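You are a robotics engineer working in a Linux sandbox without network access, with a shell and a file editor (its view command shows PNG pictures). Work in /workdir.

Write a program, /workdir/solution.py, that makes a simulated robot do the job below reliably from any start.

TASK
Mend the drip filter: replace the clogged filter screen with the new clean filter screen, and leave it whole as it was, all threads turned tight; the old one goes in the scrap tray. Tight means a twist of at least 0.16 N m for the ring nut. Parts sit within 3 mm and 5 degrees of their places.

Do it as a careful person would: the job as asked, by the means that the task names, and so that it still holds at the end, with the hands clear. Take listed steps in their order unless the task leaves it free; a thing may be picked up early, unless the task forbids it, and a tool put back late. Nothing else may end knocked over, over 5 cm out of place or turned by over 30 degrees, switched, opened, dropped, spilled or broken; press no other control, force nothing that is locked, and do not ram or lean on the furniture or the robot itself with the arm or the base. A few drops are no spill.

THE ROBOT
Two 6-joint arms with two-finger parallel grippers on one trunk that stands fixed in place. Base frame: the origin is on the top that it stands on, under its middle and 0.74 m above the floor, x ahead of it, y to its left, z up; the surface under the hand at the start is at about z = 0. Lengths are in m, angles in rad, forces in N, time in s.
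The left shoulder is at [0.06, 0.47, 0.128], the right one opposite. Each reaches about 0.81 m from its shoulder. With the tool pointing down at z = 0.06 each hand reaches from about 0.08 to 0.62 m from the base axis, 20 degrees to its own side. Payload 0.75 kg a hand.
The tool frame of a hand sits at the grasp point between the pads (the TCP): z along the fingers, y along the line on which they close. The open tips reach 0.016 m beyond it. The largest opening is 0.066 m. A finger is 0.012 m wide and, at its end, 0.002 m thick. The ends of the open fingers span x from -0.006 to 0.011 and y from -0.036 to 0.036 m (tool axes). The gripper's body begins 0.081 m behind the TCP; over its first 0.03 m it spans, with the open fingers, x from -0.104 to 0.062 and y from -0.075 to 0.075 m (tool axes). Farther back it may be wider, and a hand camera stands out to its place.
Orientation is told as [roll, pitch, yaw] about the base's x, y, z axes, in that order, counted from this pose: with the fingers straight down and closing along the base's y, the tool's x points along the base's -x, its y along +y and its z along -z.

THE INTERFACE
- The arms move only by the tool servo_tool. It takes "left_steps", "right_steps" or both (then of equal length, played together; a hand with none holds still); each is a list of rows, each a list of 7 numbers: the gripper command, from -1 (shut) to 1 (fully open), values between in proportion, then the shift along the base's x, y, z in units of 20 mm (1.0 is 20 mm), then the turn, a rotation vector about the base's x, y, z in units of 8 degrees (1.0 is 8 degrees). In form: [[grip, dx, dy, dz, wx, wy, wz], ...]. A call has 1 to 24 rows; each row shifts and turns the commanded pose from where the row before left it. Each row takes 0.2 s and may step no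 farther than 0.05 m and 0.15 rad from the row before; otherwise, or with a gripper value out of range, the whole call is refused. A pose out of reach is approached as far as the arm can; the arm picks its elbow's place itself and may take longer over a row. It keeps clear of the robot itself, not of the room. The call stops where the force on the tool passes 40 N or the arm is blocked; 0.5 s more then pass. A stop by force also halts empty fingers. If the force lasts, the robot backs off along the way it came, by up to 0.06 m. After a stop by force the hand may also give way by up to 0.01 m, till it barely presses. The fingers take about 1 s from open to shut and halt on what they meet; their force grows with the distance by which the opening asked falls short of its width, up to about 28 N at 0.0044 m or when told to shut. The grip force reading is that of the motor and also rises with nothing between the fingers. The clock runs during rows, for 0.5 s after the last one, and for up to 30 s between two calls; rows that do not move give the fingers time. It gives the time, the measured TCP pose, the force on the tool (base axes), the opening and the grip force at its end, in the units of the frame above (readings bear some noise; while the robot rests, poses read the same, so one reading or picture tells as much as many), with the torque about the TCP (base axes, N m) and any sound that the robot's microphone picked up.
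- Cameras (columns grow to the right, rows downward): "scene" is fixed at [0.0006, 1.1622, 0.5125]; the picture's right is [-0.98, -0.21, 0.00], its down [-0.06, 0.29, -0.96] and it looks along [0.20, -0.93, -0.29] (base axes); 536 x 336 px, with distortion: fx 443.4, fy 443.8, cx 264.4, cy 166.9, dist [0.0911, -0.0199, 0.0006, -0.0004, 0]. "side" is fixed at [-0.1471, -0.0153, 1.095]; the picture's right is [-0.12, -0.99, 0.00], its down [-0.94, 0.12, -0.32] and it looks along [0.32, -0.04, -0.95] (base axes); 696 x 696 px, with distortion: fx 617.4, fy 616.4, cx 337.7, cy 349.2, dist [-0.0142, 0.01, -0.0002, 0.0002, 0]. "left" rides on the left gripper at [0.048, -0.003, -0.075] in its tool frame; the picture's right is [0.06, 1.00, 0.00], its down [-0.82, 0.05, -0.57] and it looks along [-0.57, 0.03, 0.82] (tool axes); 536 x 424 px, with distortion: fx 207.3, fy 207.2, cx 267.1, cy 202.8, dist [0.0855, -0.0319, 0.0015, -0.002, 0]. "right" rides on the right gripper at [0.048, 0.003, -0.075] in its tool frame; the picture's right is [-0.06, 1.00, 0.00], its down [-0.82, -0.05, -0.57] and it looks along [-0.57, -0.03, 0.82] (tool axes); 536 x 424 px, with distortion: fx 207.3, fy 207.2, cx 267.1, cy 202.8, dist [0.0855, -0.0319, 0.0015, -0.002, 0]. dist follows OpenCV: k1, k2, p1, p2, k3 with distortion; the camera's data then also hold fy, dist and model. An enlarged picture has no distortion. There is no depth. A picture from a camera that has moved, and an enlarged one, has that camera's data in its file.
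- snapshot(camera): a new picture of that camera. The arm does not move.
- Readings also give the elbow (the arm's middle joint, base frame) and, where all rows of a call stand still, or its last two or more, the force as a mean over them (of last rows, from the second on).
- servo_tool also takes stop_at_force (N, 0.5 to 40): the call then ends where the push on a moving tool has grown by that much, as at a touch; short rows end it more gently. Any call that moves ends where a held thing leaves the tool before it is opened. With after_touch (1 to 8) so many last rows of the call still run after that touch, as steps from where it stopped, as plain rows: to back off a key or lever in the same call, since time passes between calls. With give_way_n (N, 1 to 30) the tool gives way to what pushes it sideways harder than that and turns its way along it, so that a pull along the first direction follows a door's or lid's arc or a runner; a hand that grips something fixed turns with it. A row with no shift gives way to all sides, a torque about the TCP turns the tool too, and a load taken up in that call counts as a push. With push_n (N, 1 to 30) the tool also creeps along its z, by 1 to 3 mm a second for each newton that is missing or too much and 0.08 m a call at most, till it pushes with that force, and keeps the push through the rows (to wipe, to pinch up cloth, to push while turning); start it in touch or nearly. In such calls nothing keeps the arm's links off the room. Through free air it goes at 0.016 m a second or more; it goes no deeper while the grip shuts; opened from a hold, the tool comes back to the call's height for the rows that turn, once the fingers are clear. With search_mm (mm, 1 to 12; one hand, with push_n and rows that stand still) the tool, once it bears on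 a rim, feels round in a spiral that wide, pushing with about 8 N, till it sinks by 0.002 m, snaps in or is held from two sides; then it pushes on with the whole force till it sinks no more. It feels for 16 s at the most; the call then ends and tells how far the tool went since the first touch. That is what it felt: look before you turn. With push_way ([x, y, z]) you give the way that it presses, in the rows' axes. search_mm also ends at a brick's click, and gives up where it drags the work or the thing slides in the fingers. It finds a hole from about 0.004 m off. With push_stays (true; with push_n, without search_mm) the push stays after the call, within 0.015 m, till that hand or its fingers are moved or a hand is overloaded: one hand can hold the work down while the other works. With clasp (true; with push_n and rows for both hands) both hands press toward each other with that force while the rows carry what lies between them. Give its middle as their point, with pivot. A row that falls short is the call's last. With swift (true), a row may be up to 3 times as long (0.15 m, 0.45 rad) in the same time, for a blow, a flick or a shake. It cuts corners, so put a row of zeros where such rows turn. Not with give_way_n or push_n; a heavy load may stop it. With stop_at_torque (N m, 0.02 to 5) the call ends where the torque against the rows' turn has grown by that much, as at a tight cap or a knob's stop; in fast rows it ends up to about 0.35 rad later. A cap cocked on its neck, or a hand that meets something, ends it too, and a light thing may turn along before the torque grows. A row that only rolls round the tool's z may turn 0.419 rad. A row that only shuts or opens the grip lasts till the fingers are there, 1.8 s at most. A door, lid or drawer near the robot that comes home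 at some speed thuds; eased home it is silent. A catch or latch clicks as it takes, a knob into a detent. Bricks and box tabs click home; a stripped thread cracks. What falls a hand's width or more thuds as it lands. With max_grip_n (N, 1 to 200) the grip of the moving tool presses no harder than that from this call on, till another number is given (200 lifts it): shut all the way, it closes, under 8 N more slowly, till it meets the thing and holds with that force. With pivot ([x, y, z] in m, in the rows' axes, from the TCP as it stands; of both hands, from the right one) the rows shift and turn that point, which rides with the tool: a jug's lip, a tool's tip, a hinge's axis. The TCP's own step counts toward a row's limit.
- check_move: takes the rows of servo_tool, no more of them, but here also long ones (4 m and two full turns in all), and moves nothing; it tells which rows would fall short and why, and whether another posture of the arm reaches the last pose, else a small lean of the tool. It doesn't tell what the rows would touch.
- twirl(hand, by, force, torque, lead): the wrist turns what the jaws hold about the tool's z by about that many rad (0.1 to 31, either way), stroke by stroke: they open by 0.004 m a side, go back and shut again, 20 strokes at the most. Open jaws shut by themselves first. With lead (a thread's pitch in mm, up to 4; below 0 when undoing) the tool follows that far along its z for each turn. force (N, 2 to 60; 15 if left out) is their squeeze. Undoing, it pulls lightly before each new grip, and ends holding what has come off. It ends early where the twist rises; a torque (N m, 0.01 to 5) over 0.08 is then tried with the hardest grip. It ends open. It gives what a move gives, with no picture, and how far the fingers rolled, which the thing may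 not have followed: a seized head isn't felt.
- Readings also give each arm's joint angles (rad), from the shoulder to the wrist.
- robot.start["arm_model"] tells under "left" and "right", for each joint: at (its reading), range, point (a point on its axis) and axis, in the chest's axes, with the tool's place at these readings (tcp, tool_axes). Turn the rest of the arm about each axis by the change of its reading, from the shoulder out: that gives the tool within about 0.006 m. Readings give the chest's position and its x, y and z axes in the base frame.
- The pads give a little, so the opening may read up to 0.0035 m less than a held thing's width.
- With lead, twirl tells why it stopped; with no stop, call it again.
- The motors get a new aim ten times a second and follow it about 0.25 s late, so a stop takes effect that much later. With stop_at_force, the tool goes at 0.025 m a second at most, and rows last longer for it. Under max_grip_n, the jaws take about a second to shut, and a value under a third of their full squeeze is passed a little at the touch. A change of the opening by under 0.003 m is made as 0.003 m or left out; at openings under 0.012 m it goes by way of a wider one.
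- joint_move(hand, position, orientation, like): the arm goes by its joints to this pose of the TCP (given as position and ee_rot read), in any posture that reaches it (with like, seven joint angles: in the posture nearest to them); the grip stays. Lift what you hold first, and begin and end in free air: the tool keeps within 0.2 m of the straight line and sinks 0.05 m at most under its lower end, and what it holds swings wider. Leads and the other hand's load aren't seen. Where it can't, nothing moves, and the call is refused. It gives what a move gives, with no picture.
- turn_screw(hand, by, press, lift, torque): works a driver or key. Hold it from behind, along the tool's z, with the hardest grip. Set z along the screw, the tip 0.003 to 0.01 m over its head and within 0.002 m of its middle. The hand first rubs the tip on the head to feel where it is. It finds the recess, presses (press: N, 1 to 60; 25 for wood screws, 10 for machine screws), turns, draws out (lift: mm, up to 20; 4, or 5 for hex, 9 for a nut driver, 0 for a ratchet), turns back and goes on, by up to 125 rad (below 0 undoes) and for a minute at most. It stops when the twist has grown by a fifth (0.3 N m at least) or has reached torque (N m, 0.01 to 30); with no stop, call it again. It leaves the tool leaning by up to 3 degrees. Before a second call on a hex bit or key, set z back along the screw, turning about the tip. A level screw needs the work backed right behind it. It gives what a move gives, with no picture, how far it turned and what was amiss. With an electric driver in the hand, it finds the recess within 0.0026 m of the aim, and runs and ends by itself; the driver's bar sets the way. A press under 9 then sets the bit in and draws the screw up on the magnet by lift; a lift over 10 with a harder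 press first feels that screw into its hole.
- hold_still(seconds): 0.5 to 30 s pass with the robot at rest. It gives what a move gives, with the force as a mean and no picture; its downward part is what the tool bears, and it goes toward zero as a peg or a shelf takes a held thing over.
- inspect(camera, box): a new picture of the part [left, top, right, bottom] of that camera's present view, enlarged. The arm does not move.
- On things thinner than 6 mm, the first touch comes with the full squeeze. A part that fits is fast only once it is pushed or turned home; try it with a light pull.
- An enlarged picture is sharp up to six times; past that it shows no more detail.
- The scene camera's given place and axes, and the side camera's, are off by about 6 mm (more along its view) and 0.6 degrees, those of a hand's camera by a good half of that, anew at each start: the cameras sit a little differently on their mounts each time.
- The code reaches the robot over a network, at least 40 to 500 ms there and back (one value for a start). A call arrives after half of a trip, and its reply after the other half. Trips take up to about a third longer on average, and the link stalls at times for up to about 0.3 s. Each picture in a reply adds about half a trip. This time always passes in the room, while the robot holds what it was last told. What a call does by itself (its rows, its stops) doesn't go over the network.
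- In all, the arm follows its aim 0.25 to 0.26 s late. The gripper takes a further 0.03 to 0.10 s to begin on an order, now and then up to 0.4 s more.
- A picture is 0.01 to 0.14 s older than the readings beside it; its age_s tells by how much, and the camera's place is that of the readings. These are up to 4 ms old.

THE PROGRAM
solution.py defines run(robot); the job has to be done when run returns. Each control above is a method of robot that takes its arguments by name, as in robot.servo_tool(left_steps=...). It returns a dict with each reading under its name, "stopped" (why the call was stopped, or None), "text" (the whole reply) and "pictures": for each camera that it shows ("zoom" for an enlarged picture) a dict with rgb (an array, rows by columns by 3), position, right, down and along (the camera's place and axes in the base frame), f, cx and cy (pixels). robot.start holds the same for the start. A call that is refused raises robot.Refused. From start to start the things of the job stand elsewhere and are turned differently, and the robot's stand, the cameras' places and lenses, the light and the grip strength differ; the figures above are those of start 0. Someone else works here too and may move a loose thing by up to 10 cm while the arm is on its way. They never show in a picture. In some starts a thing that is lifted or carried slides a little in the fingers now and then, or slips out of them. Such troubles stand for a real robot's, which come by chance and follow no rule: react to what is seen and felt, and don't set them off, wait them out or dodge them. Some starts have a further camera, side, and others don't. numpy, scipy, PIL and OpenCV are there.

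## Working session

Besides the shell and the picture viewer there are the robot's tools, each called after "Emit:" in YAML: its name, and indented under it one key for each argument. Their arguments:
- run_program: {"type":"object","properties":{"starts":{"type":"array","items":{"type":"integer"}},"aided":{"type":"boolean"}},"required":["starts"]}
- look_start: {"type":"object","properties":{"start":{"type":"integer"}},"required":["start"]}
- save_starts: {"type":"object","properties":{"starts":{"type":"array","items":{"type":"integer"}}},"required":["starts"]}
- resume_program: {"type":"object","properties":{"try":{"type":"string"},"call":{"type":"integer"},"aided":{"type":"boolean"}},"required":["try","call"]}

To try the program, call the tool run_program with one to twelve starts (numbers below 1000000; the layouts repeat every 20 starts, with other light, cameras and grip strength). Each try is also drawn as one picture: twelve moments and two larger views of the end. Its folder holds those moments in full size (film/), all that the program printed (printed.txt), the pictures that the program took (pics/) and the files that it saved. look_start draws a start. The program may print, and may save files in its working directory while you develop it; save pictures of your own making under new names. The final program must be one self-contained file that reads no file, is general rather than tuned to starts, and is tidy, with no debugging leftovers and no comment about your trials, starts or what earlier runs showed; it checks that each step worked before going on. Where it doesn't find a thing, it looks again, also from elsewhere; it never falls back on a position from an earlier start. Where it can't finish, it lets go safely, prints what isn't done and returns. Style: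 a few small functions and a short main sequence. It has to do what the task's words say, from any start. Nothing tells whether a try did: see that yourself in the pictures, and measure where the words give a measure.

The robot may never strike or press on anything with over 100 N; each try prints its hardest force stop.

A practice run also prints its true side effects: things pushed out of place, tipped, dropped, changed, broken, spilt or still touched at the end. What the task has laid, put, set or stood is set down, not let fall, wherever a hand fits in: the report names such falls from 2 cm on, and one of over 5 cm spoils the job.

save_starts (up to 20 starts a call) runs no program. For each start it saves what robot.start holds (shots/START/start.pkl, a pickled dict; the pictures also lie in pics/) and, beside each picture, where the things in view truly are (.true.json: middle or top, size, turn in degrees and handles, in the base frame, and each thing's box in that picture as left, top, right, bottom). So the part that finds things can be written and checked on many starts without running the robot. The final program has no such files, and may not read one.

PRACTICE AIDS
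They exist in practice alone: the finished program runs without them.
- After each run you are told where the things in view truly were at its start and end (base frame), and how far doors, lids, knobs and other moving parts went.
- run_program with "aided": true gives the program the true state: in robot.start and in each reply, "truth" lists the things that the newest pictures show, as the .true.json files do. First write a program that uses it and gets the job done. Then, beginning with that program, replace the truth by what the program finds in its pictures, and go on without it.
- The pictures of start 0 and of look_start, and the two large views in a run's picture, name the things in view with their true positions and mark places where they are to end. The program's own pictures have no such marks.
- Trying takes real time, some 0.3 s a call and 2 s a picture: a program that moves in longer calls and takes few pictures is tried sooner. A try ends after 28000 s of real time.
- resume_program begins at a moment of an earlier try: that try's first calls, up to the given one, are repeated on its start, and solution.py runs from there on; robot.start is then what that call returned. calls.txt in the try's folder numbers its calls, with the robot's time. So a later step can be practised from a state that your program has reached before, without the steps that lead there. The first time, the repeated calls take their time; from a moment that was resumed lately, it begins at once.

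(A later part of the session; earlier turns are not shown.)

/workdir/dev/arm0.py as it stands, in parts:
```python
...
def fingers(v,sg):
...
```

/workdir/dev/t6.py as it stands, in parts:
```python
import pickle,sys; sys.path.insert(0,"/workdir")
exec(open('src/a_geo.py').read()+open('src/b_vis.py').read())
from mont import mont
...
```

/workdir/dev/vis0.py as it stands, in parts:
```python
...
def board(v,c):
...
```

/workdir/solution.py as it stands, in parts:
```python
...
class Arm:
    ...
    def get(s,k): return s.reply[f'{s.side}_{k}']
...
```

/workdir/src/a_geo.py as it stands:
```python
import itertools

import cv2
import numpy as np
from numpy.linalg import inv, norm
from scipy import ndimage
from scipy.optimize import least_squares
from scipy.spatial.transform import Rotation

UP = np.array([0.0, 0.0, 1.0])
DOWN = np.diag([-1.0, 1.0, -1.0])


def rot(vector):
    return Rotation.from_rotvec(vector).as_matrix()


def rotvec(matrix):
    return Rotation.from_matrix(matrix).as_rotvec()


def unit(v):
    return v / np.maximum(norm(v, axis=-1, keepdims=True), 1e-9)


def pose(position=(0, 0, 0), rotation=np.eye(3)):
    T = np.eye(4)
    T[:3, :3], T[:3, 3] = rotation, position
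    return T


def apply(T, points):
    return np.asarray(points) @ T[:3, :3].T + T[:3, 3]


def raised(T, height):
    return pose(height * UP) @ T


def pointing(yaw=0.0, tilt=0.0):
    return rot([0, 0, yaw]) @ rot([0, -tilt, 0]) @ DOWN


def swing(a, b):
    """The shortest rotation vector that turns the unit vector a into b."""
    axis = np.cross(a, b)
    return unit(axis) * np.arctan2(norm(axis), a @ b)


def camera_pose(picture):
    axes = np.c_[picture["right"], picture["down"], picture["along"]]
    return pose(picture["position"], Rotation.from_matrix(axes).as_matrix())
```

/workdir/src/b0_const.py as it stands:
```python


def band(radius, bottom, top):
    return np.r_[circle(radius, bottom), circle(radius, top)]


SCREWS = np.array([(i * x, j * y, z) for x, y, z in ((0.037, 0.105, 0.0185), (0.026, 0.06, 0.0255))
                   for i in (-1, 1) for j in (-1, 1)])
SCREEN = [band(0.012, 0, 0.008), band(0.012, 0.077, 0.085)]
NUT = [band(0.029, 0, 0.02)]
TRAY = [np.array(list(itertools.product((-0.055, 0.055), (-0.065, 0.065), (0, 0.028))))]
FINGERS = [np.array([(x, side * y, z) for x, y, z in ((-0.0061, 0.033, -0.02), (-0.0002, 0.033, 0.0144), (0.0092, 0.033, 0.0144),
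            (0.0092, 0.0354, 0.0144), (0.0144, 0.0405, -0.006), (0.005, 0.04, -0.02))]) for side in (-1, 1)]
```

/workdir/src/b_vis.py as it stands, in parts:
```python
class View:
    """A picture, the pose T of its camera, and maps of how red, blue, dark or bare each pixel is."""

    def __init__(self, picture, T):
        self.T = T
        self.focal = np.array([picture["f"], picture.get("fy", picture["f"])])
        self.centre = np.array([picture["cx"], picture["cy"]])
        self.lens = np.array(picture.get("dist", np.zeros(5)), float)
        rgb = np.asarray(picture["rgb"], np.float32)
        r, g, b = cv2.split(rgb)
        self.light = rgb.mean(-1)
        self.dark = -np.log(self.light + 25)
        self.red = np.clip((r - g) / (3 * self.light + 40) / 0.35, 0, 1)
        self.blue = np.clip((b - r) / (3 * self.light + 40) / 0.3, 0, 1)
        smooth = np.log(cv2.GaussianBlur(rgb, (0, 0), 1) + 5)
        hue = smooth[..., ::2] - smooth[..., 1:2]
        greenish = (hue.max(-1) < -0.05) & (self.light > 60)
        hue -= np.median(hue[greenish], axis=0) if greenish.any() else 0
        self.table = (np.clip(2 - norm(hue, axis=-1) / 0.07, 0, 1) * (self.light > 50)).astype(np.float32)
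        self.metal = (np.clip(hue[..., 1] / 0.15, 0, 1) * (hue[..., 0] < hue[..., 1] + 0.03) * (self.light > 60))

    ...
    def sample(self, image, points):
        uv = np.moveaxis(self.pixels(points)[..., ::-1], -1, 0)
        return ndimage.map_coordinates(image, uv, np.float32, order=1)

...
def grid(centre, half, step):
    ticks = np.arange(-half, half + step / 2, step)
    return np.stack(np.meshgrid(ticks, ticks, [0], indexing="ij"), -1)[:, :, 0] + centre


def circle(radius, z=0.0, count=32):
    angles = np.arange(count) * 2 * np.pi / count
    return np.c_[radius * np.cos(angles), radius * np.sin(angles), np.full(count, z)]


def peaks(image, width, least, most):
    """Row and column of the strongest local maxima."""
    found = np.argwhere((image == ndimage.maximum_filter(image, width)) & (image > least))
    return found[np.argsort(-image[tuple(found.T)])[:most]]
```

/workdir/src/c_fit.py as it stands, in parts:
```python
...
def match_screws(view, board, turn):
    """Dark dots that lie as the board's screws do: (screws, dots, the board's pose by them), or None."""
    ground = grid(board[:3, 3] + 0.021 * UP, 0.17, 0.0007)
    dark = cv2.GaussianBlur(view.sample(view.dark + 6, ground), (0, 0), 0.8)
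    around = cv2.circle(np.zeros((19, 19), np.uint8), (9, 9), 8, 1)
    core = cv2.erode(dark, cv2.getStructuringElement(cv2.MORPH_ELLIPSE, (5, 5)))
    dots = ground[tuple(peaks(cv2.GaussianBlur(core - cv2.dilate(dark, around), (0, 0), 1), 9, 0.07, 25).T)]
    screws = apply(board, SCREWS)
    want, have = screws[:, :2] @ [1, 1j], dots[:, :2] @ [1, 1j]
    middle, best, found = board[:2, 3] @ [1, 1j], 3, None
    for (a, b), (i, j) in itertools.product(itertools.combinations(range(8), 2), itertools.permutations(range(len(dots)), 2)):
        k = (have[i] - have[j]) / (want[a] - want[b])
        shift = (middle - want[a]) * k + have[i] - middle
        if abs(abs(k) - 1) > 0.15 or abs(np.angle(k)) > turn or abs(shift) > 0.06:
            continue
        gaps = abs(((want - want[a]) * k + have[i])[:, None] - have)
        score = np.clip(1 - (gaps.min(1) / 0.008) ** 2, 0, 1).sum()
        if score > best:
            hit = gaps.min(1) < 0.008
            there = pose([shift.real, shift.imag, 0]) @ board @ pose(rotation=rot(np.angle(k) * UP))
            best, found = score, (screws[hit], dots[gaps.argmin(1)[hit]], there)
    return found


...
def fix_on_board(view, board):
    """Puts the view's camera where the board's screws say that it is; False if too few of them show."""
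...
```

View /workdir/v/m.png

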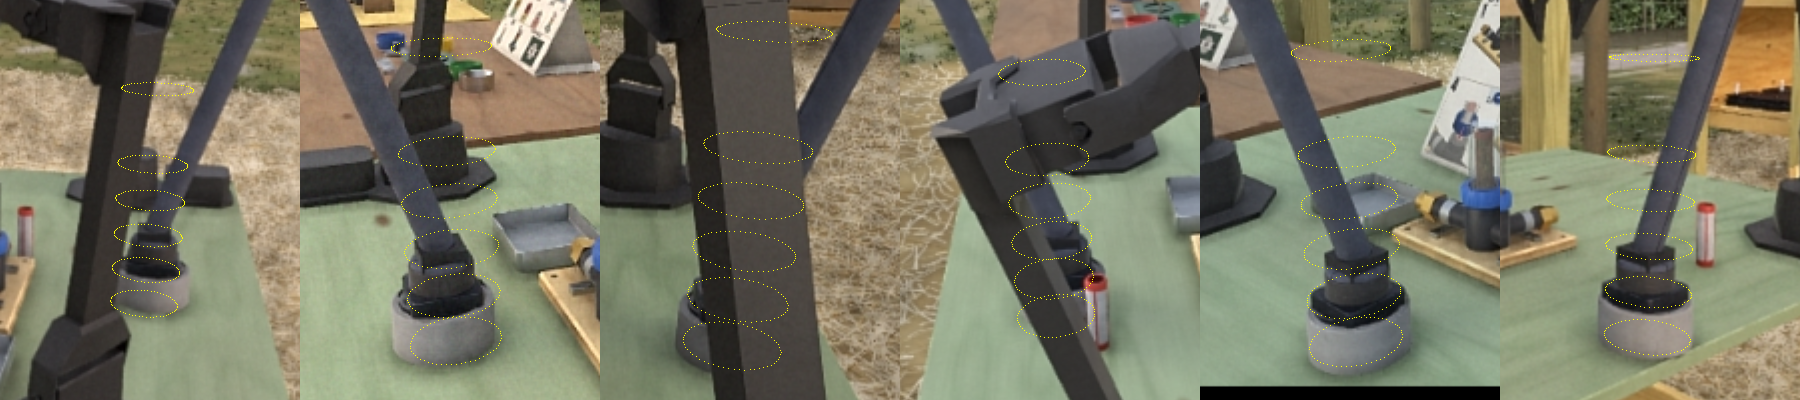

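```bash
cd /workdir && cat > src/d_arm.py <<'EOF'


class Trouble(Exception):
    """A step didn't come out as it should."""


class Arm:
    """One arm with its camera. Poses are true ones; `error` takes the motors' readings to them."""

    def __init__(self, robot, side):
        self.robot, self.side, self.sign = robot, side, 1 if side == "left" else -1
        self.reply, self.grip, self.error = robot.start, 1.0, np.eye(4)
        self.aim = self.reading()  # what the arm will read once friction lets it follow its command
        self.home = pose([0.28, 0.45 * self.sign, 0.32], pointing())
        self.load = self.hold = None  # the part in the fingers, and the tool's pose in that part's frame
        model, picture = robot.start["arm_model"][side], robot.start["pictures"][side]
        shoulder, elbow, wrist = np.array(model["point"])[[1, 3, 5]]
        self.shoulder = shoulder + robot.start["chest position"]
        self.links = norm(elbow - shoulder), norm(wrist - elbow), norm(model["tcp"] - wrist)
        self.camera = View(picture, inv(self.aim) @ camera_pose(picture))  # its pose is in the tool's frame

    def read(self, name):
        return self.reply[f"{self.side}_{name}"]

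    def reading(self):
        return pose(self.read("position"), Rotation.from_euler("xyz", self.read("ee_rot")).as_matrix() @ DOWN)

    def true(self, reading=None):
        reading = self.reading() if reading is None else reading
        return pose(reading[:3, 3] + self.error[:3, 3], self.error[:3, :3] @ reading[:3, :3])

    def as_read(self, T):
        return pose(T[:3, 3] - self.error[:3, 3], self.error[:3, :3].T @ T[:3, :3])

    def learn(self, view):
        """Takes the error of the readings from a view whose true place is known."""
        T, reading = view.T @ inv(self.camera.T), self.reading()
        self.error = pose(T[:3, 3] - reading[:3, 3], T[:3, :3] @ reading[:3, :3].T)

    def calibrate(self, views):
        """Finds how the camera sits on its mount from the open fingers in some views."""
        shifts = []
        for view in views:
            tool = view.T @ inv(self.camera.T)
            shifts.append((inv(tool) @ fit(view, view.dark, FINGERS, tool, [0, 0, 0, 0.005, 0.005, 0.005])[0])[:3, 3])
        self.camera.T = pose(-np.median(shifts, axis=0)) @ self.camera.T

    def look(self, points=None):
        """A view from the hand's camera, enlarged round `points` if these are given."""
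        T = self.true() @ self.camera.T
        if points is None:
            return View(self.robot.snapshot(camera=self.side)["pictures"][self.side], T)
        pixels, size = self.camera.pixels(points, T), np.array(self.camera.light.shape[::-1])
        half = size * np.clip((np.ptp(pixels, axis=0) / size).max() / 2 + 0.03, 0.12, 0.5)
        middle = np.clip((pixels.min(0) + pixels.max(0)) / 2, half, size - half)
        box = [int(v) for v in np.r_[middle - half, middle + half]]
        return View(self.robot.inspect(camera=self.side, box=box)["pictures"]["zoom"], T)

    def joints(self, reading):
        """The six joints' axes, and a point on each."""
        (upper, fore, hand), z = self.links, reading[:3, 2]
        wrist = reading[:3, 3] - hand * z
        line = wrist - self.shoulder
        side = unit(np.cross(UP, line))
        along = rot(side * np.arccos(min((line @ line + fore ** 2 - upper ** 2) / (2 * norm(line) * fore), 1))) @ unit(line)
        return (np.array([-UP, side, side, -along, unit(np.cross(along, z)), -z]),
                np.array([self.shoulder, self.shoulder, wrist - fore * along, wrist, wrist, wrist]))

    def strain(self, T):
        """How near the joints are to their limits at a pose: 1 is at a limit."""
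        reading = self.as_read(T)
        axes, points = self.joints(reading)
        line = points[3] - self.shoulder
        roll, bend, twist = np.arccos(np.clip([axes[2] @ axes[4], axes[3] @ axes[5], axes[4] @ reading[:3, 1]], -1, 1))
        lean = np.arccos(unit(points[2] - self.shoulder)[2])
        return max(1 + (norm(line) - sum(self.links[:2]) + 0.008) / 0.2, 0.15 / norm(line[:2]), lean / 1.2,
                   roll / 1.9, abs(bend - 1.25) / 0.92, twist / 2.45)

    def path(self, start, end, step=0.03, turn=0.13):
        """Poses along the straight way, the wrist rolling within its range."""
        def coordinates(T):
            lean = swing(-UP, T[:3, 2])
            x, y, _ = (rot(-lean) @ T[:3, :3] @ DOWN)[:, 0]
            middle = -1.2 * self.sign
            return np.r_[T[:3, 3], lean[:2], (np.arctan2(y, x) - middle + np.pi) % (2 * np.pi) - np.pi + middle]

        a, b = coordinates(start), coordinates(end)
        count = int(max(norm(b[:3] - a[:3]) / step, (norm(b[3:5] - a[3:5]) + abs(b[5] - a[5])) / turn)) + 2
        return [pose(c[:3], rot([c[3], c[4], 0]) @ pointing(c[5])) for c in np.linspace(a, b, count)]

    def move(self, T, step=0.03, shake=0.0, touching=False, **options):
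        """Goes straight to T; False if something stopped it. A fading shake of the joints frees them of friction."""
        poses = self.path(self.aim, self.as_read(T), min(step, 0.02) if shake else step, 0.08 if shake else 0.13)
        self.aim = poses[-1]
        if shake:
            sizes = np.r_[0, np.full(len(poses) - 1, 0.5), np.linspace(shake, 0.2, int(18 * shake)), 0, 0]
            axes, points = self.joints(self.aim)
            shift, turn = SHAKE @ np.cross(axes, self.aim[:3, 3] - points), SHAKE @ axes
            poses = [pose(P[:3, 3] + size * shift, rot(size * turn) @ P[:3, :3]) for P, size in
                     zip(poses + [self.aim] * len(sizes), sizes * (-1) ** np.arange(len(sizes)))]
        rows = [[self.grip, *(b[:3, 3] - a[:3, 3]) / 0.02, *rotvec(b[:3, :3] @ a[:3, :3].T) / np.radians(8)]
                for a, b in zip(poses, poses[1:])]
        for first in range(0, len(rows), 24):
            self.play(rows[first:first + 24], **options)
            if self.reply["stopped"]:
                break
        if self.reply["stopped"] or shake and not touching:
            self.aim = self.reading()
        return not self.reply["stopped"]

    def play(self, rows, **options):
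        self.reply = self.robot.servo_tool(**{f"{self.side}_steps": np.array(rows, float).tolist()}, **options)

    def set_grip(self, grip, force=200):
        self.grip = grip
        self.play([[grip, 0, 0, 0, 0, 0, 0]], max_grip_n=force)

    def twist(self):
        """The clockwise torque that the wrist puts on what it holds."""
        return -self.reading()[:3, 2] @ self.read("torque")
EOF
cat > src/e_job.py <<'EOF'


@dataclass(eq=False)
class Part:
    """A loose thing. Its frame has z along its axis and its origin at the bottom."""
    name: str
    solids: list  # convex shapes that show in the colour map `shade`
    shade: str
    radius: float
    top: float
    grip: float = 0.0  # height at which the fingers take it
    width: float = 0.0  # opening that the fingers read when they hold it
    sag: float = 0.0  # how far its origin drops against the grip once it hangs
    pose: np.ndarray = None


def turns(T):
    return [T @ pose(rotation=rot(yaw * UP)) for yaw in YAWS]


def holding(height, tilt):
    """The tool's pose in the frame of a part that it holds at this height."""
    return pose(height * UP, pointing(0, tilt)) @ pose([-PAD, 0, 0])


def upright(T):
    return pose(T[:3, 3], rot(swing(T[:3, 2], UP)) @ T[:3, :3])


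def at_level(T, z):
    return raised(T, z - T[2, 3])


def apart(A, B):
    return norm(A[:2, 3] - B[:2, 3])


class Bench:
    """What is known of the table, and the arms' ways over it."""

    def __init__(self, robot):
        self.arms = [Arm(robot, "left"), Arm(robot, "right")]
        self.bowl = Part("bowl", NUT, "blue", 0.03, 0.087, grip=0.05, width=0.038, sag=0.011)
        self.old = Part("clogged screen", SCREEN, "red", 0.012, 0.085, grip=0.06, width=0.023)
        self.new = Part("clean screen", SCREEN, "red", 0.012, 0.085, grip=0.052, width=0.023)
        self.tray = Part("scrap tray", TRAY, "metal", 0.075, 0.028)
        self.board, self.cells = None, grid(np.array([0.25, 0, 0]), 0.55, CELL)
        self.bare, self.heights = None, np.full(self.cells.shape[:2], TALLEST)

    def on_filter(self, z):
        return raised(self.board, z)

    def clearance(self, arm, T, ignore=None):
        """The least room between the gripper at T, with its load, and everything else."""
        hanging = apply(inv(arm.hold), circle(arm.load.radius, 0, 6)) if arm.load not in (None, ignore) else np.zeros((0, 3))
        points = apply(T, np.r_[BODY, FINGER_SIDES, hanging])
        below = ndimage.map_coordinates(self.heights, ((points - self.cells[0, 0])[:, :2] / CELL).T, order=1, mode="nearest")
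        below[:len(BODY)] = np.maximum(below[:len(BODY)], self.tray.top)
        for part in (self.bowl, self.old, self.new):
            if part.pose is not None and part not in (ignore, arm.load):
                near = norm((points - part.pose[:3, 3])[:, :2], axis=1) < part.radius + 0.02
                below[near] = np.maximum(below[near], apply(part.pose, part.top * UP)[2])
        x, y, z = points.T
        mast = np.hypot(x + 0.4 * np.maximum(z - 0.1, 0), y) - np.interp(z, [0.06, 0.13], [0.055, 0.028])
        return min((z - below).min(), mast.min())

    def cost(self, arm, way, part):
        """How awkward a series of tool poses is; 100 or more where it can't be done."""
        total = 0.0
        for T in way:
            strain, room = arm.strain(T), self.clearance(arm, T, part)
            total += 2 * min(strain, 1) ** 12 + 2 * np.clip(1 - room / 0.025, 0, 1) ** 2 + 100 * (strain > 1 or room < 0)
            total += 4 * (1 + T[2, 2]) + 0.2 * (1 + T[0, 0])
            if self.board is not None and apart(T, self.board) < 0.06:
                u, v = arm.camera.pixels(apply(self.board, SCREWS), T @ arm.camera.T).T
                total += 0.1 * np.sum((abs(u - 268) > 255) | (v < 10) | (v > 165)) ** 2
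        return total / len(way)

    def best(self, arm, ways, part=None):
        return min(((self.cost(arm, way, part), way) for way in ways), key=lambda pair: pair[0])

    def travel(self, arm, target):
        """Takes the hand to the target by the lowest way that has room; the other hand gets out of the way first."""
        other = self.arms[arm is self.arms[0]]
        if target is not arm.home and apart(other.true(), other.home) > 0.05:
            self.travel(other, other.home)
        start = arm.true(arm.aim)
        enough = min(0.025, self.clearance(arm, start) - 0.002, self.clearance(arm, target) - 0.002)
        routes = [[target]]
        for level in max(start[2, 3], target[2, 3]) + np.array([0, 0.04, 0.08, 0.13]):
            up, over = at_level(start, level), at_level(target, level)
            routes += [[up, target], [over, target], [up, over, target],
                       [up, pose(over[:3, 3], up[:3, :3]), over, target], [up, pose(up[:3, 3], over[:3, :3]), over, target]]

        def room(route):
            poses = [T for a, b in zip([start] + route, route) for T in arm.path(a, b, 0.02, 0.2)[1:]]
            return min(enough, *(min(self.clearance(arm, T), 1.04 - arm.strain(T)) for T in poses))

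        route = next((route for route in routes if room(route) >= enough), None) or max(routes, key=room)
        for T in route:
            if not arm.move(T, 0.02 if arm.load else 0.03):
                raise Trouble(f"the {arm.side} arm was stopped on its way: {arm.reply['stopped']}")

    def watch(self, point, arms=None, distance=0.3):
        """Takes a hand to where its camera has the point in plain view, and gives that arm."""
        def ways(arm):
            ahead = arm.camera.T[:3, 3] + distance * GAZE
            return [[pose(point - R @ ahead, R)] for R in itertools.starmap(pointing, itertools.product(YAWS, np.arange(-0.2, 0.7, 0.2)))]

        (cost, way), arm = min(((self.best(arm, ways(arm)), arm) for arm in arms or self.arms), key=lambda pair: pair[0][0])
        if cost >= 100:
            raise Trouble("there is no place to look from")
        self.travel(arm, way[0])
        return arm

    def look(self, arm, need_board=False):
        """A view from the hand; where the board shows, it corrects the arm's readings."""
        view = arm.look()
        fixed = fix_on_board(view, self.board)
        if need_board and not fixed:
            view = arm.look(apply(self.board, SCREWS))
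            fixed = fix_on_board(view, self.board)
        if fixed:
            arm.learn(view)
        elif need_board:
            raise Trouble("the filter's board isn't in view")
        return view

    def sweep(self):
        """Looks over the whole table with both hands: a list of (arm, its reading, view)."""
        shots = []
        for arm in self.arms:
            self.travel(arm, arm.home)
        for x, tilt in STRIPS:
            for arm in self.arms:
                arm.move(pose([x, 0.17 * arm.sign, 0.32], pointing(0, tilt)))
                shots.append((arm, arm.reading(), arm.look()))
        return shots

    def sightings(self, part, views, level=0.0):
        """Poses at which the part may stand at this level, with how well each fits, the best first."""
        found, mark = [], part.solids[-1].mean(0)
        for view in views:
            shade = getattr(view, part.shade)
            colour = ndimage.gaussian_filter(view.sample(shade, self.cells + mark + level * UP), 0.5 * part.radius / CELL)
            around = ndimage.uniform_filter(view.sample(view.table, self.cells), int(0.2 / CELL))
            for cell in peaks(colour * np.clip(around / 0.4, 0, 1), 9, 0.2, 3):
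                spread = [0.02, 0.02, 0.3 * (part is self.tray), *[0.004 + 0.1 * part.radius] * 2, 0.003]
                T, quality = fit(view, shade, part.solids, pose(self.cells[tuple(cell)] + level * UP), spread, mark)
                if view.sample(view.table, apply(at_level(upright(T), 0), circle(part.radius + 0.015 + level))).mean() > 0.25:
                    found.append((quality, T))
        return sorted(found, key=lambda pair: -pair[0])

    def spot(self, part, views):
        """Updates the part's pose from these views; False if they don't show it."""
        others = [p for p in (self.bowl, self.old, self.new, self.tray) if p is not part and p.pose is not None]
        for quality, T in self.sightings(part, views):
            if quality > 0.4 and all(apart(T, other.pose) > other.radius + 0.01 for other in others):
                part.pose = upright(T)
                return True
        return False

    def search(self, part):
        """Looks for the part where it was last, then all over the table."""
        if part.pose is not None and self.spot(part, [self.look(self.watch(part.pose[:3, 3]))]):
            return
        if not self.spot(part, [view for _, _, view in self.sweep()]):
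            raise Trouble(f"the {part.name} can't be found")

    def find_board(self, views):
        """Looks closely at each blue ring with both hands till one proves to have the board's screws round it."""
        for _, T in self.sightings(self.bowl, views, NUT_TIGHT)[:4]:
            self.board, pairs = pose(T[:3, 3] * [1, 1, 0]), []
            for arm in self.arms:
                self.watch(self.board[:3, 3], [arm], 0.42)
                view = arm.look(apply(self.board, circle(0.14)))
                match = match_screws(view, self.board, np.pi / 2)
                if match and not pairs:
                    self.board = match[2]
                if match and fix_on_board(view, self.board):
                    arm.learn(view)
                    pairs.append([apply(T, [[0, -0.1, 0], [0, 0.1, 0]]) for T in (arm.true(), arm.reading())])
            if len(pairs) == 2:
                seen, read = np.concatenate(pairs, axis=1) @ [1, 1j, 0]
                turn = np.angle(np.vdot(seen - seen.mean(), read - read.mean()))
                shift = read.mean() - seen.mean() * np.exp(1j * turn)
                return pose([shift.real, shift.imag, 0], rot(turn * UP))
        self.board = None
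        raise Trouble("the filter can't be found")
EOF
```

```text
(no output)
```

```bash
cd /workdir && python3 - <<'EOF'
import re
s=open('src/d_arm.py').read()
s=s.replace('''        T, reading = view.T @ inv(self.camera.T), self.reading()
        self.error = pose(T[:3, 3] - reading[:3, 3], T[:3, :3] @ reading[:3, :3].T)
''','''        T = view.T @ inv(self.camera.T)
        self.error = pose(T[:3, 3] - view.reading[:3, 3], T[:3, :3] @ view.reading[:3, :3].T)
''')
a=s.index('    def look(self'); b=s.index('    def joints')
s=s[:a]+'''    def look(self, points=None):
        """A view from the hand's camera, enlarged round `points` if these are given."""
        T = self.true() @ self.camera.T
        if points is None:
            picture = self.robot.snapshot(camera=self.side)["pictures"][self.side]
        else:
            pixels, size = self.camera.pixels(points, T), np.array(self.camera.light.shape[::-1])
            half = size * np.clip((np.ptp(pixels, axis=0) / size).max() / 2 + 0.03, 0.12, 0.5)
            middle = np.clip((pixels.min(0) + pixels.max(0)) / 2, half, size - half)
            box = [int(v) for v in np.r_[middle - half, middle + half]]
            picture = self.robot.inspect(camera=self.side, box=box)["pictures"]["zoom"]
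        return View(picture, T, self, self.reading())

'''+s[b:]
open('src/d_arm.py','w').write(s)
s=open('src/b_vis.py').read()
s=s.replace('''    def __init__(self, picture, T):
        self.T = T
''','''    def __init__(self, picture, T, arm=None, reading=None):
        self.T, self.arm, self.reading = T, arm, reading
''')
s=s.replace("self.dark = -np.log(self.light + 25)","self.dark = np.log(280 / (self.light + 25))")
open('src/b_vis.py','w').write(s)
s=open('src/c_fit.py').read().replace('view.dark + 6','view.dark'); open('src/c_fit.py','w').write(s)
s=open('src/a_geo.py').read().replace('import itertools\n','import itertools\nfrom dataclasses import dataclass\n'); open('src/a_geo.py','w').write(s)
s=open('src/e_job.py').read()
s=s.replace('0.03, 0.087, grip','0.03, 0.096, grip')
a=s.index('    def sweep(self'); b=s.index('    def sightings')
s=s[:a]+'''    def sweep(self):
        """Views of the whole table from both hands, from slightly different places each time."""
        views = []
        for arm in self.arms:
            if arm.true()[2, 3] < 0.3:
                self.travel(arm, arm.home)
        for x, tilt in STRIPS:
            for arm in self.arms:
                arm.move(pose([x, self.random.uniform(0.15, 0.2) * arm.sign, 0.32], pointing(0, tilt + self.random.uniform(-0.05, 0.05))))
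                views.append(arm.look())
        return views

'''+s[b:]
s=s.replace("[view for _, _, view in self.sweep()]","self.sweep()")
s=s.replace("        self.bare, self.heights =","        self.random = np.random.default_rng(0)\n        self.bare, self.heights =")
s=s.replace("ahead = arm.camera.T[:3, 3] + distance * GAZE","ahead = arm.camera.T[:3, 3] + distance * self.random.uniform(0.95, 1.1) * GAZE")
s=s[:s.index('    def find_board')]+'''    def find_board(self, views):
        """Looks closely at each blue ring with both hands till one proves to have the board's screws round it."""
        for _, T in self.sightings(self.bowl, views, NUT_TIGHT)[:4]:
            self.board, fixes = pose(T[:3, 3] * [1, 1, 0]), []
            for arm in self.arms:
                view = self.watch(self.board[:3, 3], [arm], 0.42).look(apply(self.board, circle(0.13)))
                match = match_screws(view, self.board, np.pi / 2)
                if match and not fixes:
                    self.board = match[2]
                if not fix_on_board(view, self.board):
                    break
                fixes.append(view)
            else:
                return self.anchor(fixes)
        self.board = None
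        raise Trouble("the filter can't be found")

    def anchor(self, fixes):
        """Places the board in the base frame so that the hands' places by these views agree best with their readings."""
        ends = [[0, -0.1, 0], [0, 0.1, 0]]
        seen = np.concatenate([apply(view.T @ inv(view.arm.camera.T), ends) for view in fixes]) @ [1, 1j, 0]
        read = np.concatenate([apply(view.reading, ends) for view in fixes]) @ [1, 1j, 0]
        turn = np.angle(np.vdot(seen - seen.mean(), read - read.mean()))
        shift = read.mean() - seen.mean() * np.exp(1j * turn)
        change = pose([shift.real, shift.imag, 0], rot(turn * UP))
        self.board = change @ self.board
        for view in fixes:
            view.T = change @ view.T
            view.arm.learn(view)

    def survey(self):
        """Finds the filter, the tray and the clean screen, where the table is bare, and how high the rest may be."""
        views = self.sweep()
        for arm in self.arms:
            arm.calibrate([view for view in views if view.arm is arm])
        self.find_board(views)
        for view in views:
            view.T = view.arm.true(view.reading) @ view.arm.camera.T
        self.bowl.pose, self.old.pose = self.on_filter(NUT_TIGHT), self.on_filter(SOCKET)
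        for part in (self.tray, self.new):
            if not self.spot(part, views):
                self.search(part)
        self.bare = np.max([view.sample(view.table, self.cells) for view in views], axis=0) > 0.5
        across, along = abs(apply(inv(self.board), self.cells)[..., :2]).transpose(2, 0, 1)
        known = (across < 0.08) & (along < 0.16) | (norm(self.cells - self.tray.pose[:3, 3], axis=-1) < 0.11)
        slopes = np.minimum(1.5 * CELL * ndimage.distance_transform_edt(~self.bare & ~known), TALLEST)
        board = np.select([(across < 0.04) & (along < 0.04), (across < 0.03) & (along < 0.14), (across < 0.06) & (along < 0.13)],
                          [COLLAR, 0.065, 0.028])
        self.heights = np.maximum(ndimage.maximum_filter(slopes, 5), board)

    def free_spots(self, arm):
        """Bare places within the arm's reach, near the filter but well away from the loose things."""
        def distance(point):
            return norm((self.cells - point)[..., :2], axis=-1)

        room = CELL * ndimage.distance_transform_edt(self.bare)
        merit = 10 - 3 * distance(self.board[:3, 3]) - 8 * np.maximum(distance(arm.shoulder) - 0.48, 0)
        for part in (self.bowl, self.old, self.new, self.tray):
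            if part is not arm.load and apart(part.pose, self.board) > 0.02:
                room = np.minimum(room, distance(part.pose[:3, 3]) - part.radius - 0.02)
                merit += 4 * np.minimum(distance(part.pose[:3, 3]) - part.radius, 0.15)
        merit = (merit + 15 * np.minimum(room, 0.07)) * (room > 0.045) * (distance(self.board[:3, 3]) > 0.11)
        return [pose(self.cells[tuple(cell)]) for cell in peaks(merit + 1e-6 * self.cells[..., 0], 13, 1, 4)]
'''
open('src/e_job.py','w').write(s)
EOF
cat >> src/b0_const.py <<'EOF'
BODY = np.array(list(itertools.product(np.linspace(-0.108, 0.066, 8), np.linspace(-0.075, 0.075, 7), (-0.078, -0.115, -0.15))))
FINGER_SIDES = np.array([(0.004, side * (0.04 + 0.4 * (0.016 - z)), z) for side in (-1, 0, 1) for z in (0.016, -0.01, -0.035, -0.06)])
PAD = 0.004
GAZE = np.array([-0.11, 0, 0.99])
SHAKE = np.array([0.012, 0.027, -0.024, 0.018, -0.0054, 0.012])
SOCKET, COLLAR, NUT_TIGHT, NUT_LOOSE, BOWL_SEAT, TRAY_FLOOR = 0.078, 0.092, 0.074, 0.083, 0.086, 0.004
PITCH, TWIST = 0.003, 0.55
CELL, TALLEST = 0.005, 0.27
YAWS = np.radians(np.arange(-180, 180, 15))
TILTS = np.arange(-0.1, 0.55, 0.1)
STRIPS = (0.27, 0.2), (0.22, -0.1), (0.16, -0.38)
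EOF
cat > src/f_steps.py <<'EOF'


class Job(Bench):
    """The steps of the repair."""

    def fitted(self, part):
        return apart(part.pose, self.board) < 0.015 and part.pose[2, 3] > 0.05

    def track(self, arm, part):
        """Measures anew, from close by, the pose of a part that isn't held."""
        fitted = self.fitted(part)
        view = self.look(arm, need_board=fitted)
        spread = [0.02, 0.02, 0, 0.002, 0.002, 0.005] if fitted else [0.025, 0.025, 0, 0.006, 0.006, 0.008]
        for again in (False, True):
            if again and (fitted or not self.spot(part, [view])):
                break
            T, quality = fit(view, getattr(view, part.shade), part.solids[-1:] if fitted else part.solids, upright(part.pose), spread)
            if quality > 0.35:
                part.pose = T
                return
        raise Trouble(f"the {part.name} isn't where it was")

    def check_load(self, arm, need_board=False):
        """Makes sure that the part is still in the fingers, and measures how it sits there."""
        part = arm.load
        if abs(arm.read("width") - part.width) > 0.005:
            raise Trouble(f"the {part.name} isn't in the fingers")
        view = self.look(arm, need_board)
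        between = apply(arm.hold, [PAD, 0, 0]) * UP
        T, quality = fit(view, getattr(view, part.shade), part.solids, arm.true() @ inv(arm.hold),
                         [0.01, 0.06, 0, 0.001, 0.001, 0.005], between)
        if quality < 0.3:
            raise Trouble(f"the {part.name} can't be made out in the fingers")
        arm.hold = inv(T) @ arm.true()
        return T

    def plan(self, part, goal, lift):
        """The arm and the grasp that serve best both to take the part and, by one of the ways `goal` lists, to put it."""
        options = []
        for arm, tilt in itertools.product(self.arms, TILTS):
            hold = holding(part.grip, tilt)
            taking, way = self.best(arm, [[P @ hold, raised(P, lift) @ hold] for P in turns(upright(part.pose))], part)
            putting = self.best(arm, goal(arm, raised(hold, part.sag)), part)[0] if taking < 50 else 100
            options.append((taking + putting, arm, way[0] @ inv(hold), hold))
        cost, arm, part.pose, hold = min(options, key=lambda option: option[0])
        if cost > 30:
            raise Trouble(f"the {part.name} is out of reach")
        return arm, hold

    def pick(self, part, goal):
        """Takes the part and lifts it clear; gives the arm that holds it."""
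        for arm in self.arms:
            if arm.load is part:
                return arm
        if not self.fitted(part):
            self.search(part)
        hover = part.top - part.grip + 0.04
        lift = 0.118 if part is self.bowl and self.fitted(part) else hover
        arm, hold = self.plan(part, goal, lift)
        planned = part.pose
        self.travel(arm, raised(planned @ hold, hover))
        self.track(arm, part)
        if apart(part.pose, planned) > 0.035:
            raise Trouble(f"the {part.name} has moved")
        part.pose = pose(part.pose[:3, 3], planned[:3, :3])
        arm.move(raised(part.pose @ hold, hover - 0.01), shake=0.6)
        for attempt in range(5):
            self.track(arm, part)
            miss = apply(inv(part.pose @ hold), arm.true()[:3, 3])
            if norm(miss[:2]) < 0.0015 and abs(miss[2]) < 0.004 or attempt == 4:
                break
            arm.move(part.pose @ hold, 0.012, shake=0.8)
        if norm(miss[:2]) > 0.004:
            raise Trouble(f"the fingers won't settle round the {part.name}")
        arm.set_grip(-1)
        arm.load, arm.hold = part, raised(hold, part.sag)
        if abs(arm.read("width") - part.width) < 0.005:
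            arm.move(raised(part.pose @ hold, 0.02), 0.005, shake=0.4, touching=True)
            if arm.aim[2, 3] - arm.reading()[2, 3] > 0.011:
                raise Trouble(f"the {part.name} is stuck")
            arm.move(raised(part.pose @ hold, lift), 0.01, shake=0.4)
        self.check_load(arm)
        return arm

    def let_go(self, arm, grip=1.0):
        """Opens the fingers and lifts them clear."""
        part, arm.load = arm.load, None
        arm.set_grip(grip)
        arm.move(raised(arm.true(), part.top - part.grip + 0.04), 0.01)
        if grip < 1:
            arm.set_grip(1.0)

    def to_table(self, arm, hold):
        return [[raised(P, 0.04) @ hold, P @ hold] for spot in self.free_spots(arm) for P in turns(spot)]

    def stand(self, arm):
        """Stands the held part on a bare place, lowering it till the table takes it."""
        part = arm.load
        place = self.best(arm, self.to_table(arm, arm.hold), part)[1][1] @ inv(arm.hold)
        self.travel(arm, raised(place, 0.04) @ arm.hold)
        self.check_load(arm)
        arm.move(raised(place, 0.02 - part.sag) @ arm.hold, shake=0.6)
        for depth in (0.004, 0.01, 0.016, 0.022, 0.028):
            arm.move(raised(place, -part.sag - depth) @ arm.hold, 0.005, shake=0.4, touching=True)
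            if arm.reading()[2, 3] - arm.aim[2, 3] > 0.005:
                break
        else:
            raise Trouble(f"the {part.name} doesn't meet the table")
        part.pose = place
        self.let_go(arm)
        self.track(arm, part)

    def seat(self, part, level, gates):
        """Brings the part over the filter, lines it up at each (height, slack) of `gates`, and lowers it to `level`."""
        def ways(arm, hold):
            return [[raised(P, gates[0][0]) @ hold, raised(P, gates[1][0]) @ hold] for P in turns(self.on_filter(level))]

        arm = self.pick(part, ways)
        place = at_level(self.best(arm, ways(arm, arm.hold), part)[1][0] @ inv(arm.hold), level)
        self.travel(arm, raised(place, gates[0][0]) @ arm.hold)
        for attempt in range(5):
            for height, slack in gates[min(attempt, 1):]:
                self.line_up(arm, raised(place, height), slack)
            arm.move(raised(place, -0.003) @ arm.hold, 0.004, shake=0.5, touching=True)
            self.look(arm, need_board=True)
            if (arm.true() @ inv(arm.hold))[2, 3] < level + 0.004:
                part.pose = raised(place, 0.008 * (part is self.bowl))
                self.let_go(arm)
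                return self.track(arm, part)
            arm.move(raised(place, gates[1][0]) @ arm.hold, 0.008, shake=0.6)
        raise Trouble(f"the {part.name} won't go in")

    def line_up(self, arm, goal, slack):
        """Moves the held part till its lower end is within `slack` of the goal."""
        for _ in range(10):
            miss = inv(goal) @ self.check_load(arm, need_board=True)
            if norm(miss[:2, 3]) < slack and abs(miss[2, 3]) < 0.005 and norm(miss[:2, 2]) < 0.03:
                return
            arm.move(goal @ arm.hold, 0.01, shake=1)
            slack *= 1.1
        raise Trouble(f"the {arm.load.name} won't settle over the filter")

    def nut_height(self, arm):
        view = self.look(arm, need_board=True)
        T, quality = fit(view, view.blue, NUT, self.on_filter(0.079), [0.01, 0.01, 0, 0.0005, 0.0005, 0.005])
        if quality < 0.3:
            raise Trouble("the ring nut isn't on the filter")
        self.bowl.pose = self.on_filter(T[2, 3])
        return T[2, 3]

    @contextmanager
    def round_bowl(self):
        """Brings a hand's open fingers round the bowl, and away afterwards.

        Gives the arm and, for both ends of half a turn, the hand's pose and the error of its readings there."""
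        def ways(arm):
            return [[pose(self.board[:3, 3] + 0.14 * UP, pointing(yaw + turn)) @ pose([-0.001, 0, 0]) for turn in (0, 3.1)]
                    for yaw in YAWS if -2.3 < yaw + 1.2 * arm.sign < -0.8]

        (_, way), arm = min(((self.best(arm, ways(arm), self.bowl), arm) for arm in self.arms), key=lambda pair: pair[0][0])
        above = self.best(arm, [[P @ holding(0.215, tilt)] for P in turns(self.board) for tilt in TILTS])[1][0]
        self.travel(arm, above)
        for _ in range(2):
            self.look(arm, need_board=True)
            arm.move(above, shake=0.6)
        ends = {}
        for T in way[::-arm.sign]:
            for _ in range(2):
                arm.move(T, 0.012, shake=0.6)
                self.look(arm, need_board=True)
            ends[T is way[1]] = T, arm.error
        try:
            yield arm, (ends[False], ends[True])
        finally:
            arm.set_grip(1.0)
            self.go_to_end(arm, ends[arm.sign > 0], 0.14)
            arm.move(above, 0.012)

    def go_to_end(self, arm, end, z, **how):
        arm.error = end[1]
        return arm.move(at_level(end[0], z), **how)

    def stroke(self, arm, start, end, z, rise, **stop):
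        """Grips the nut, whose lower face is at z, and turns it from one end of the stroke to the other."""
        self.go_to_end(arm, start, z + 0.024, step=0.01)
        self.go_to_end(arm, start, z + 0.024, shake=0.6)
        arm.set_grip(-1)
        if not 0.054 < arm.read("width") < 0.061:
            raise Trouble("the fingers missed the ring nut")
        return self.go_to_end(arm, end, z + 0.024 + rise, **stop)

    def undo_nut(self):
        with self.round_bowl() as (arm, (first, last)):
            for _ in range(3):
                z = self.nut_height(arm)
                for _ in range(int(max(NUT_LOOSE - z, 0) / (PITCH / 2)) + 2):
                    self.stroke(arm, first, last, min(z, NUT_LOOSE), PITCH / 2)
                    arm.set_grip(1.0)
                    z += PITCH / 2
                self.go_to_end(arm, last, 0.14, step=0.01)
                if self.nut_height(arm) > NUT_LOOSE - 0.001:
                    return
        raise Trouble("the ring nut won't come undone")

    def take_off_bowl(self):
        self.stand(self.pick(self.bowl, self.to_table))

    def to_tray(self, arm, hold):
        """Ways to lay a screen in the tray: its low end meets the floor aslant, and it swivels flat in the fingers."""
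        ways, grip = [], hold[2, 3]
        for P, side in itertools.product(turns(at_level(self.tray.pose, TRAY_FLOOR + 0.008)), (-1, 1)):
            low = P @ pose([-0.04 * side, 0, 0], rot([0, 0.65 * side, 0]))
            flat = pose(apply(P, [(grip - 0.04) * side, 0, 0.012]) - apply(low, grip * UP)) @ low
            ways.append([raised(low, 0.05) @ hold, low @ hold, flat @ hold])
        return ways

    def scrap_old_screen(self):
        arm = self.pick(self.old, self.to_tray)
        if not self.spot(self.tray, [self.look(self.watch(self.tray.pose[:3, 3], [arm]))]):
            raise Trouble("the scrap tray isn't where it was")
        self.check_load(arm)
        over, low, flat = self.best(arm, self.to_tray(arm, arm.hold), self.old)[1]
        self.travel(arm, over)
        arm.move(raised(low, 0.015), 0.01, shake=0.5)
        arm.move(low, 0.005)
        arm.set_grip(-1, 5)
        arm.move(flat, 0.004)
        self.let_go(arm, 0.3)
        self.old.pose = pose(self.tray.pose[:3, 3], rot([np.pi / 2, 0, 0]))
        view = self.look(self.watch(self.tray.pose[:3, 3], [arm]))
        inside = view.sample(view.red, apply(self.tray.pose, grid(0.016 * UP, 0.055, 0.001)))
        if not self.spot(self.tray, [view]) or (inside > 0.35).sum() < 100:
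            raise Trouble("the clogged screen isn't in the tray")

    def fit_new_screen(self):
        self.seat(self.new, SOCKET, [(0.04, 0.003), (0.024, 0.0008)])
        miss = apply(inv(self.on_filter(SOCKET)) @ self.new.pose, self.new.top * UP) - self.new.top * UP
        if norm(miss[:2]) > 0.004 or abs(miss[2]) > 0.003:
            raise Trouble("the clean screen doesn't sit straight in its socket")

    def put_back_bowl(self):
        self.seat(self.bowl, BOWL_SEAT - 0.012, [(0.116, 0.002), (0.03, 0.001)])
        if abs(self.bowl.pose[2, 3] - NUT_LOOSE) > 0.003:
            raise Trouble("the ring nut doesn't lie on its thread")

    def snug(self, arm):
        """Turns on in small steps till the twist is well above what is asked; False if it doesn't get there."""
        for _ in range(18):
            arm.move(arm.true(arm.aim) @ pose(rotation=rot(0.03 * UP)))
            if arm.twist() > TWIST:
                return True
        return False

    def tighten_nut(self):
        with self.round_bowl() as (arm, (last, first)):
            z = self.nut_height(arm)
            for _ in range(12):
                tight = not self.stroke(arm, first, last, max(z, NUT_TIGHT), -PITCH / 2, stop_at_torque=0.25) and self.snug(arm)
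                arm.set_grip(1.0)
                z -= PITCH / 2
                if tight:
                    arm.move(raised(arm.true(), 0.04), 0.01)
                    self.go_to_end(arm, first, 0.14)
                    if self.nut_height(arm) < NUT_TIGHT + 0.0015:
                        return
                    break
        raise Trouble("the ring nut isn't down and tight")

    def recover(self):
        """After trouble: a hand that has lost its part opens and rises."""
        for arm in self.arms:
            if arm.load and abs(arm.read("width") - arm.load.width) > 0.005:
                self.let_go(arm)

    def attempt(self, step):
        for _ in range(3):
            try:
                step()
                return True
            except Trouble as trouble:
                print(f"Trouble: {trouble}.")
                self.recover()
        return False

    def withdraw(self):
        for arm in self.arms:
            if arm.load:
                self.attempt(lambda: self.stand(arm))
            self.attempt(lambda: self.travel(arm, arm.home))


def run(robot):
    job = Job(robot)
    steps = [job.survey, job.undo_nut, job.take_off_bowl, job.scrap_old_screen, job.fit_new_screen, job.put_back_bowl, job.tighten_nut]
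    while steps and job.attempt(steps[0]):
        steps.pop(0)
    job.withdraw()
    print("Not done: " + ", ".join(step.__name__.replace("_", " ") for step in steps) if steps else "The filter is mended.")
EOF
sed -i 's/^import itertools$/import itertools\nfrom contextlib import contextmanager/' src/a_geo.py
cat > dev/hooks.py <<'EOF'

# ---------------- dev hooks
import pickle, time, traceback, os, sys, json
np.set_printoptions(suppress=True, precision=1, linewidth=200)
LOG = open('log.txt', 'w'); ST = dict(n=0, t=0, truth={}, depth=0, pics=[], job=None)
def log(*a): print(f"[{ST['n']:3d} {ST['t']:5.0f}]" + ' ' * ST['depth'], *a, file=LOG, flush=True)
class Spy:
    def __init__(s, r): s.r = r; s.start = r.start; s.Refused = r.Refused
    def __getattr__(s, k):
        f = getattr(s.r, k)
        def g(**kw):
            o = f(**kw); ST['n'] += 1; ST['t'] = o.get('t', ST['t'])
            for t in o.get('truth', []):
                if 'centre' in t:
                    old = ST['truth'].get(t['name']); ST['truth'][t['name']] = t
            if o.get('stopped'): log('STOP', o['stopped'][:150])
            for kk in o:
                if any(w in kk for w in ('sound', 'hear', 'micro')): log('SOUND', kk, o[kk])
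            if o.get('pictures'): ST['pic'] = list(o['pictures'].values())[0]
            return o
        return g
NAMES = {'bowl': ('ring nut', 0.01), 'clogged screen': ('clogged filter screen', 0.0425), 'clean screen': ('clean filter screen', 0.0425), 'scrap tray': ('scrap tray', 0.014)}
def true_xyz(job, P):
    "believed point -> true base frame, by the board"
    c = ST.get('c')
    if c is None or job.board is None: return P
    B = job.board if job.board[0, 0] > 0 else job.board @ pose(rotation=rot(np.pi * UP))
    return apply(inv(B), P) + c
def vs(job, part, T):
    n, h = NAMES[part.name]; t = ST['truth'].get(n)
    if T is None: return 'none'
    s = f"at {true_xyz(job, apply(T, h * UP)) * 1000} lean {np.degrees(T[:2, 2])}"
    return s + (f" ERR {(true_xyz(job, apply(T, h * UP)) - t['centre']) * 1000} tilt {t['tilt']} yaw {t['yaw']:.0f}" if t else '')
def hand(a):
    T = a.true(); j = ST['job']; p = true_xyz(j, T[:3, 3]) * 1000
    return f"{a.side[0]} {p} lean {np.degrees(T[:2, 2])} yaw {np.degrees(np.arctan2(-T[0, 1], T[1, 1])):.0f} lag {(a.reading() - a.aim)[:3, 3] * 1000} F {np.array(a.read('force'))} w {a.read('width') * 1000:.1f}"
def wrap(cls, name, after=None, before=None):
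    f = getattr(cls, name)
    def g(s, *a, **k):
        if before: log(name, before(s, *a, **k))
        ST['depth'] += 1
        try: r = f(s, *a, **k)
        except Trouble as e:
            if not getattr(e, 'told', 0): log('TROUBLE', name, e); e.told = 1
            raise
        finally: ST['depth'] -= 1
        if after: log(name, after(s, r, *a, **k))
        return r
    g.__name__ = name; setattr(cls, name, g)
_fit = fit
def fit(view, shade, solids, T, spread, pivot=(0, 0, 0)):
    r = _fit(view, shade, solids, T, spread, pivot); ST['q'] = r[1]
    if ST.get('keep'): ST['pics'].append(dict(n=ST['n'], who=ST['keep'], pic=ST['pic'], T=view.T, solids=solids, T0=T, spread=spread, pivot=pivot, out=r, truth=dict(ST['truth']), board=ST['job'].board, c=ST.get('c'), tool=view.arm.true()))
    return r
def keeping(cls, name):
    f = getattr(cls, name)
    def g(s, *a, **k):
        ST['keep'] = name
        try: return f(s, *a, **k)
        finally: ST['keep'] = None
    setattr(cls, name, g)
for n_ in ('track', 'check_load', 'nut_height'): keeping(Job, n_)
_fix = fix_on_board
def fix_on_board(view, board):
    b = view.T; r = _fix(view, board); M = inv(view.arm.camera.T)
    ST['fix'] = f"fix {((view.T @ M) - (b @ M))[:3, 3] * 1000} {np.degrees(norm(rotvec(view.T[:3, :3] @ b[:3, :3].T))):.1f}d" if r else 'nofix'
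    return r
wrap(Arm, 'move', lambda a, r, T, *x, **k: f"{hand(a)} miss {(a.true() - T)[:3, 3] * 1000} {k if k else ''}")
wrap(Arm, 'set_grip', lambda a, r, *x: f"{x} {hand(a)}")
wrap(Arm, 'twist', lambda a, r: f"{r:.2f} nut {ST['truth'].get('ring nut', {}).get('yaw')}")
wrap(Bench, 'look', lambda j, r, a, *x, **k: ST['fix'])
wrap(Bench, 'anchor', lambda j, r, f: f"board {j.board[:3, 3] * 1000} {np.degrees(rotvec(j.board[:3, :3]))} " + ' '.join(f"{a.error[:3, 3] * 1000} {np.degrees(rotvec(a.error[:3, :3]))}" for a in j.arms))
wrap(Bench, 'sightings', lambda j, r, p, *x: f"{p.name} " + ' '.join(f"{q:.2f}@{(T[:2, 3] * 1000).round()}" for q, T in r[:6]))
wrap(Bench, 'spot', lambda j, r, p, v: f"{p.name} {r} {vs(j, p, p.pose)}")
wrap(Bench, 'travel', None, lambda j, a, T: f"{a.side} to {T[:3, 3] * 1000} strain {a.strain(T):.2f} room {j.clearance(a, T) * 1000:.0f}")
wrap(Job, 'track', lambda j, r, a, p: f"{p.name} q {ST['q']:.2f} {vs(j, p, p.pose)}")
wrap(Job, 'check_load', lambda j, r, a, *x, **k: f"q {ST['q']:.2f} {vs(j, a.load, r)} grip@ {apply(a.hold, [PAD, 0, 0]) * 1000} tilt {np.degrees(a.hold[:2, 2])}")
wrap(Job, 'nut_height', lambda j, r, a: f"{r * 1000:.1f} q {ST['q']:.2f} {vs(j, j.bowl, j.bowl.pose)}")
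wrap(Job, 'stroke', lambda j, r, a, *x, **k: f"{r} twist {-a.reading()[:3, 2] @ a.read('torque'):.2f} " + str([(t['centre'], t['yaw'], t['tilt']) for n, t in ST['truth'].items() if n in ('ring nut', 'filter bowl')]))
wrap(Job, 'plan', lambda j, r, p, *x: f"{p.name} {r[0].side} tilt {np.degrees(r[1][0, 2]):.0f} yaw {np.degrees(rotvec(p.pose[:3, :3])[2]):.0f}")
STEPS = ['survey', 'undo_nut', 'take_off_bowl', 'scrap_old_screen', 'fit_new_screen', 'put_back_bowl', 'tighten_nut']
def save(j):
    d = {k: (v.__dict__ if isinstance(v, Part) else v) for k, v in j.__dict__.items() if k not in ('arms',)}
    d['arms'] = [{k: (v.T if k == 'camera' else v.name if isinstance(v, Part) else v) for k, v in a.__dict__.items() if k not in ('robot', 'reply')} for a in j.arms]
    pickle.dump((d, ST['c'], ST['n']), open(f"state{ST['n']}.pkl", 'wb'))
def load(j, f):
    d, ST['c'], ST['n'] = pickle.load(open(f, 'rb'))
    for k, v in d.items():
        if k != 'arms': getattr(j, k).__dict__.update(pose=v['pose']) if isinstance(getattr(j, k, None), Part) else setattr(j, k, v)
    for a, s in zip(j.arms, d['arms']):
        a.camera.T = s.pop('camera'); a.__dict__.update(s); a.load = next((p for p in (j.bowl, j.old, j.new) if p.name == a.load), None)
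_run, _init = run, Bench.__init__
CFG = json.load(open('/workdir/dev/cfg.json'))
def init(j, robot):
    ST['job'] = j
    if CFG.get('resume'):
        now = robot.start; robot.start = pickle.load(open(os.path.dirname(CFG['resume']) + '/start.pkl', 'rb')); _init(j, robot); load(j, CFG['resume'])
        for a in j.arms: a.reply = robot.servo_tool(left_steps=[[j.arms[0].grip, 0, 0, 0, 0, 0, 0]]) if 'left_position' not in now else now
    else: _init(j, robot)
    pickle.dump({k: v for k, v in robot.start.items()}, open('start.pkl', 'wb'))
Bench.__init__ = init
def step(name):
    f = getattr(Job, name)
    def g(j):
        if STEPS.index(name) < STEPS.index(CFG.get('from', 'survey')) or STEPS.index(name) > STEPS.index(CFG.get('to', 'tighten_nut')): return
        log('=====', name); save(j); return f(j)
    g.__name__ = name; setattr(Job, name, g)
for n_ in STEPS: step(n_)
def run(robot):
    ST['c'] = None
    for t in robot.start.get('truth', []):
        if t['name'] == 'ring nut': ST['c'] = np.array(t['centre']) * [1, 1, 0]
    t0 = time.time()
    try: _run(Spy(robot))
    except Exception: log(traceback.format_exc()); print(traceback.format_exc()[-600:])
    pickle.dump(ST['pics'], open('fits.pkl', 'wb')); log('real', time.time() - t0, 'cpu', time.process_time())
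EOF
cat > mk.sh <<'EOF'
#!/bin/sh
# mk.sh [final | json-cfg]
cd /workdir; cat src/a_geo.py src/b_vis.py src/b0_const.py src/c_fit.py src/d_arm.py src/e_job.py src/f_steps.py > build.py
if [ "$1" = final ]; then cp build.py solution.py; else echo "${1:-{\}}" > dev/cfg.json; cat build.py dev/hooks.py > solution.py; fi
python3 -m py_compile solution.py; wc -l build.py; cat dev/cfg.json
EOF
chmod +x mk.sh; ./mk.sh
```

```text
919 build.py
{}
```

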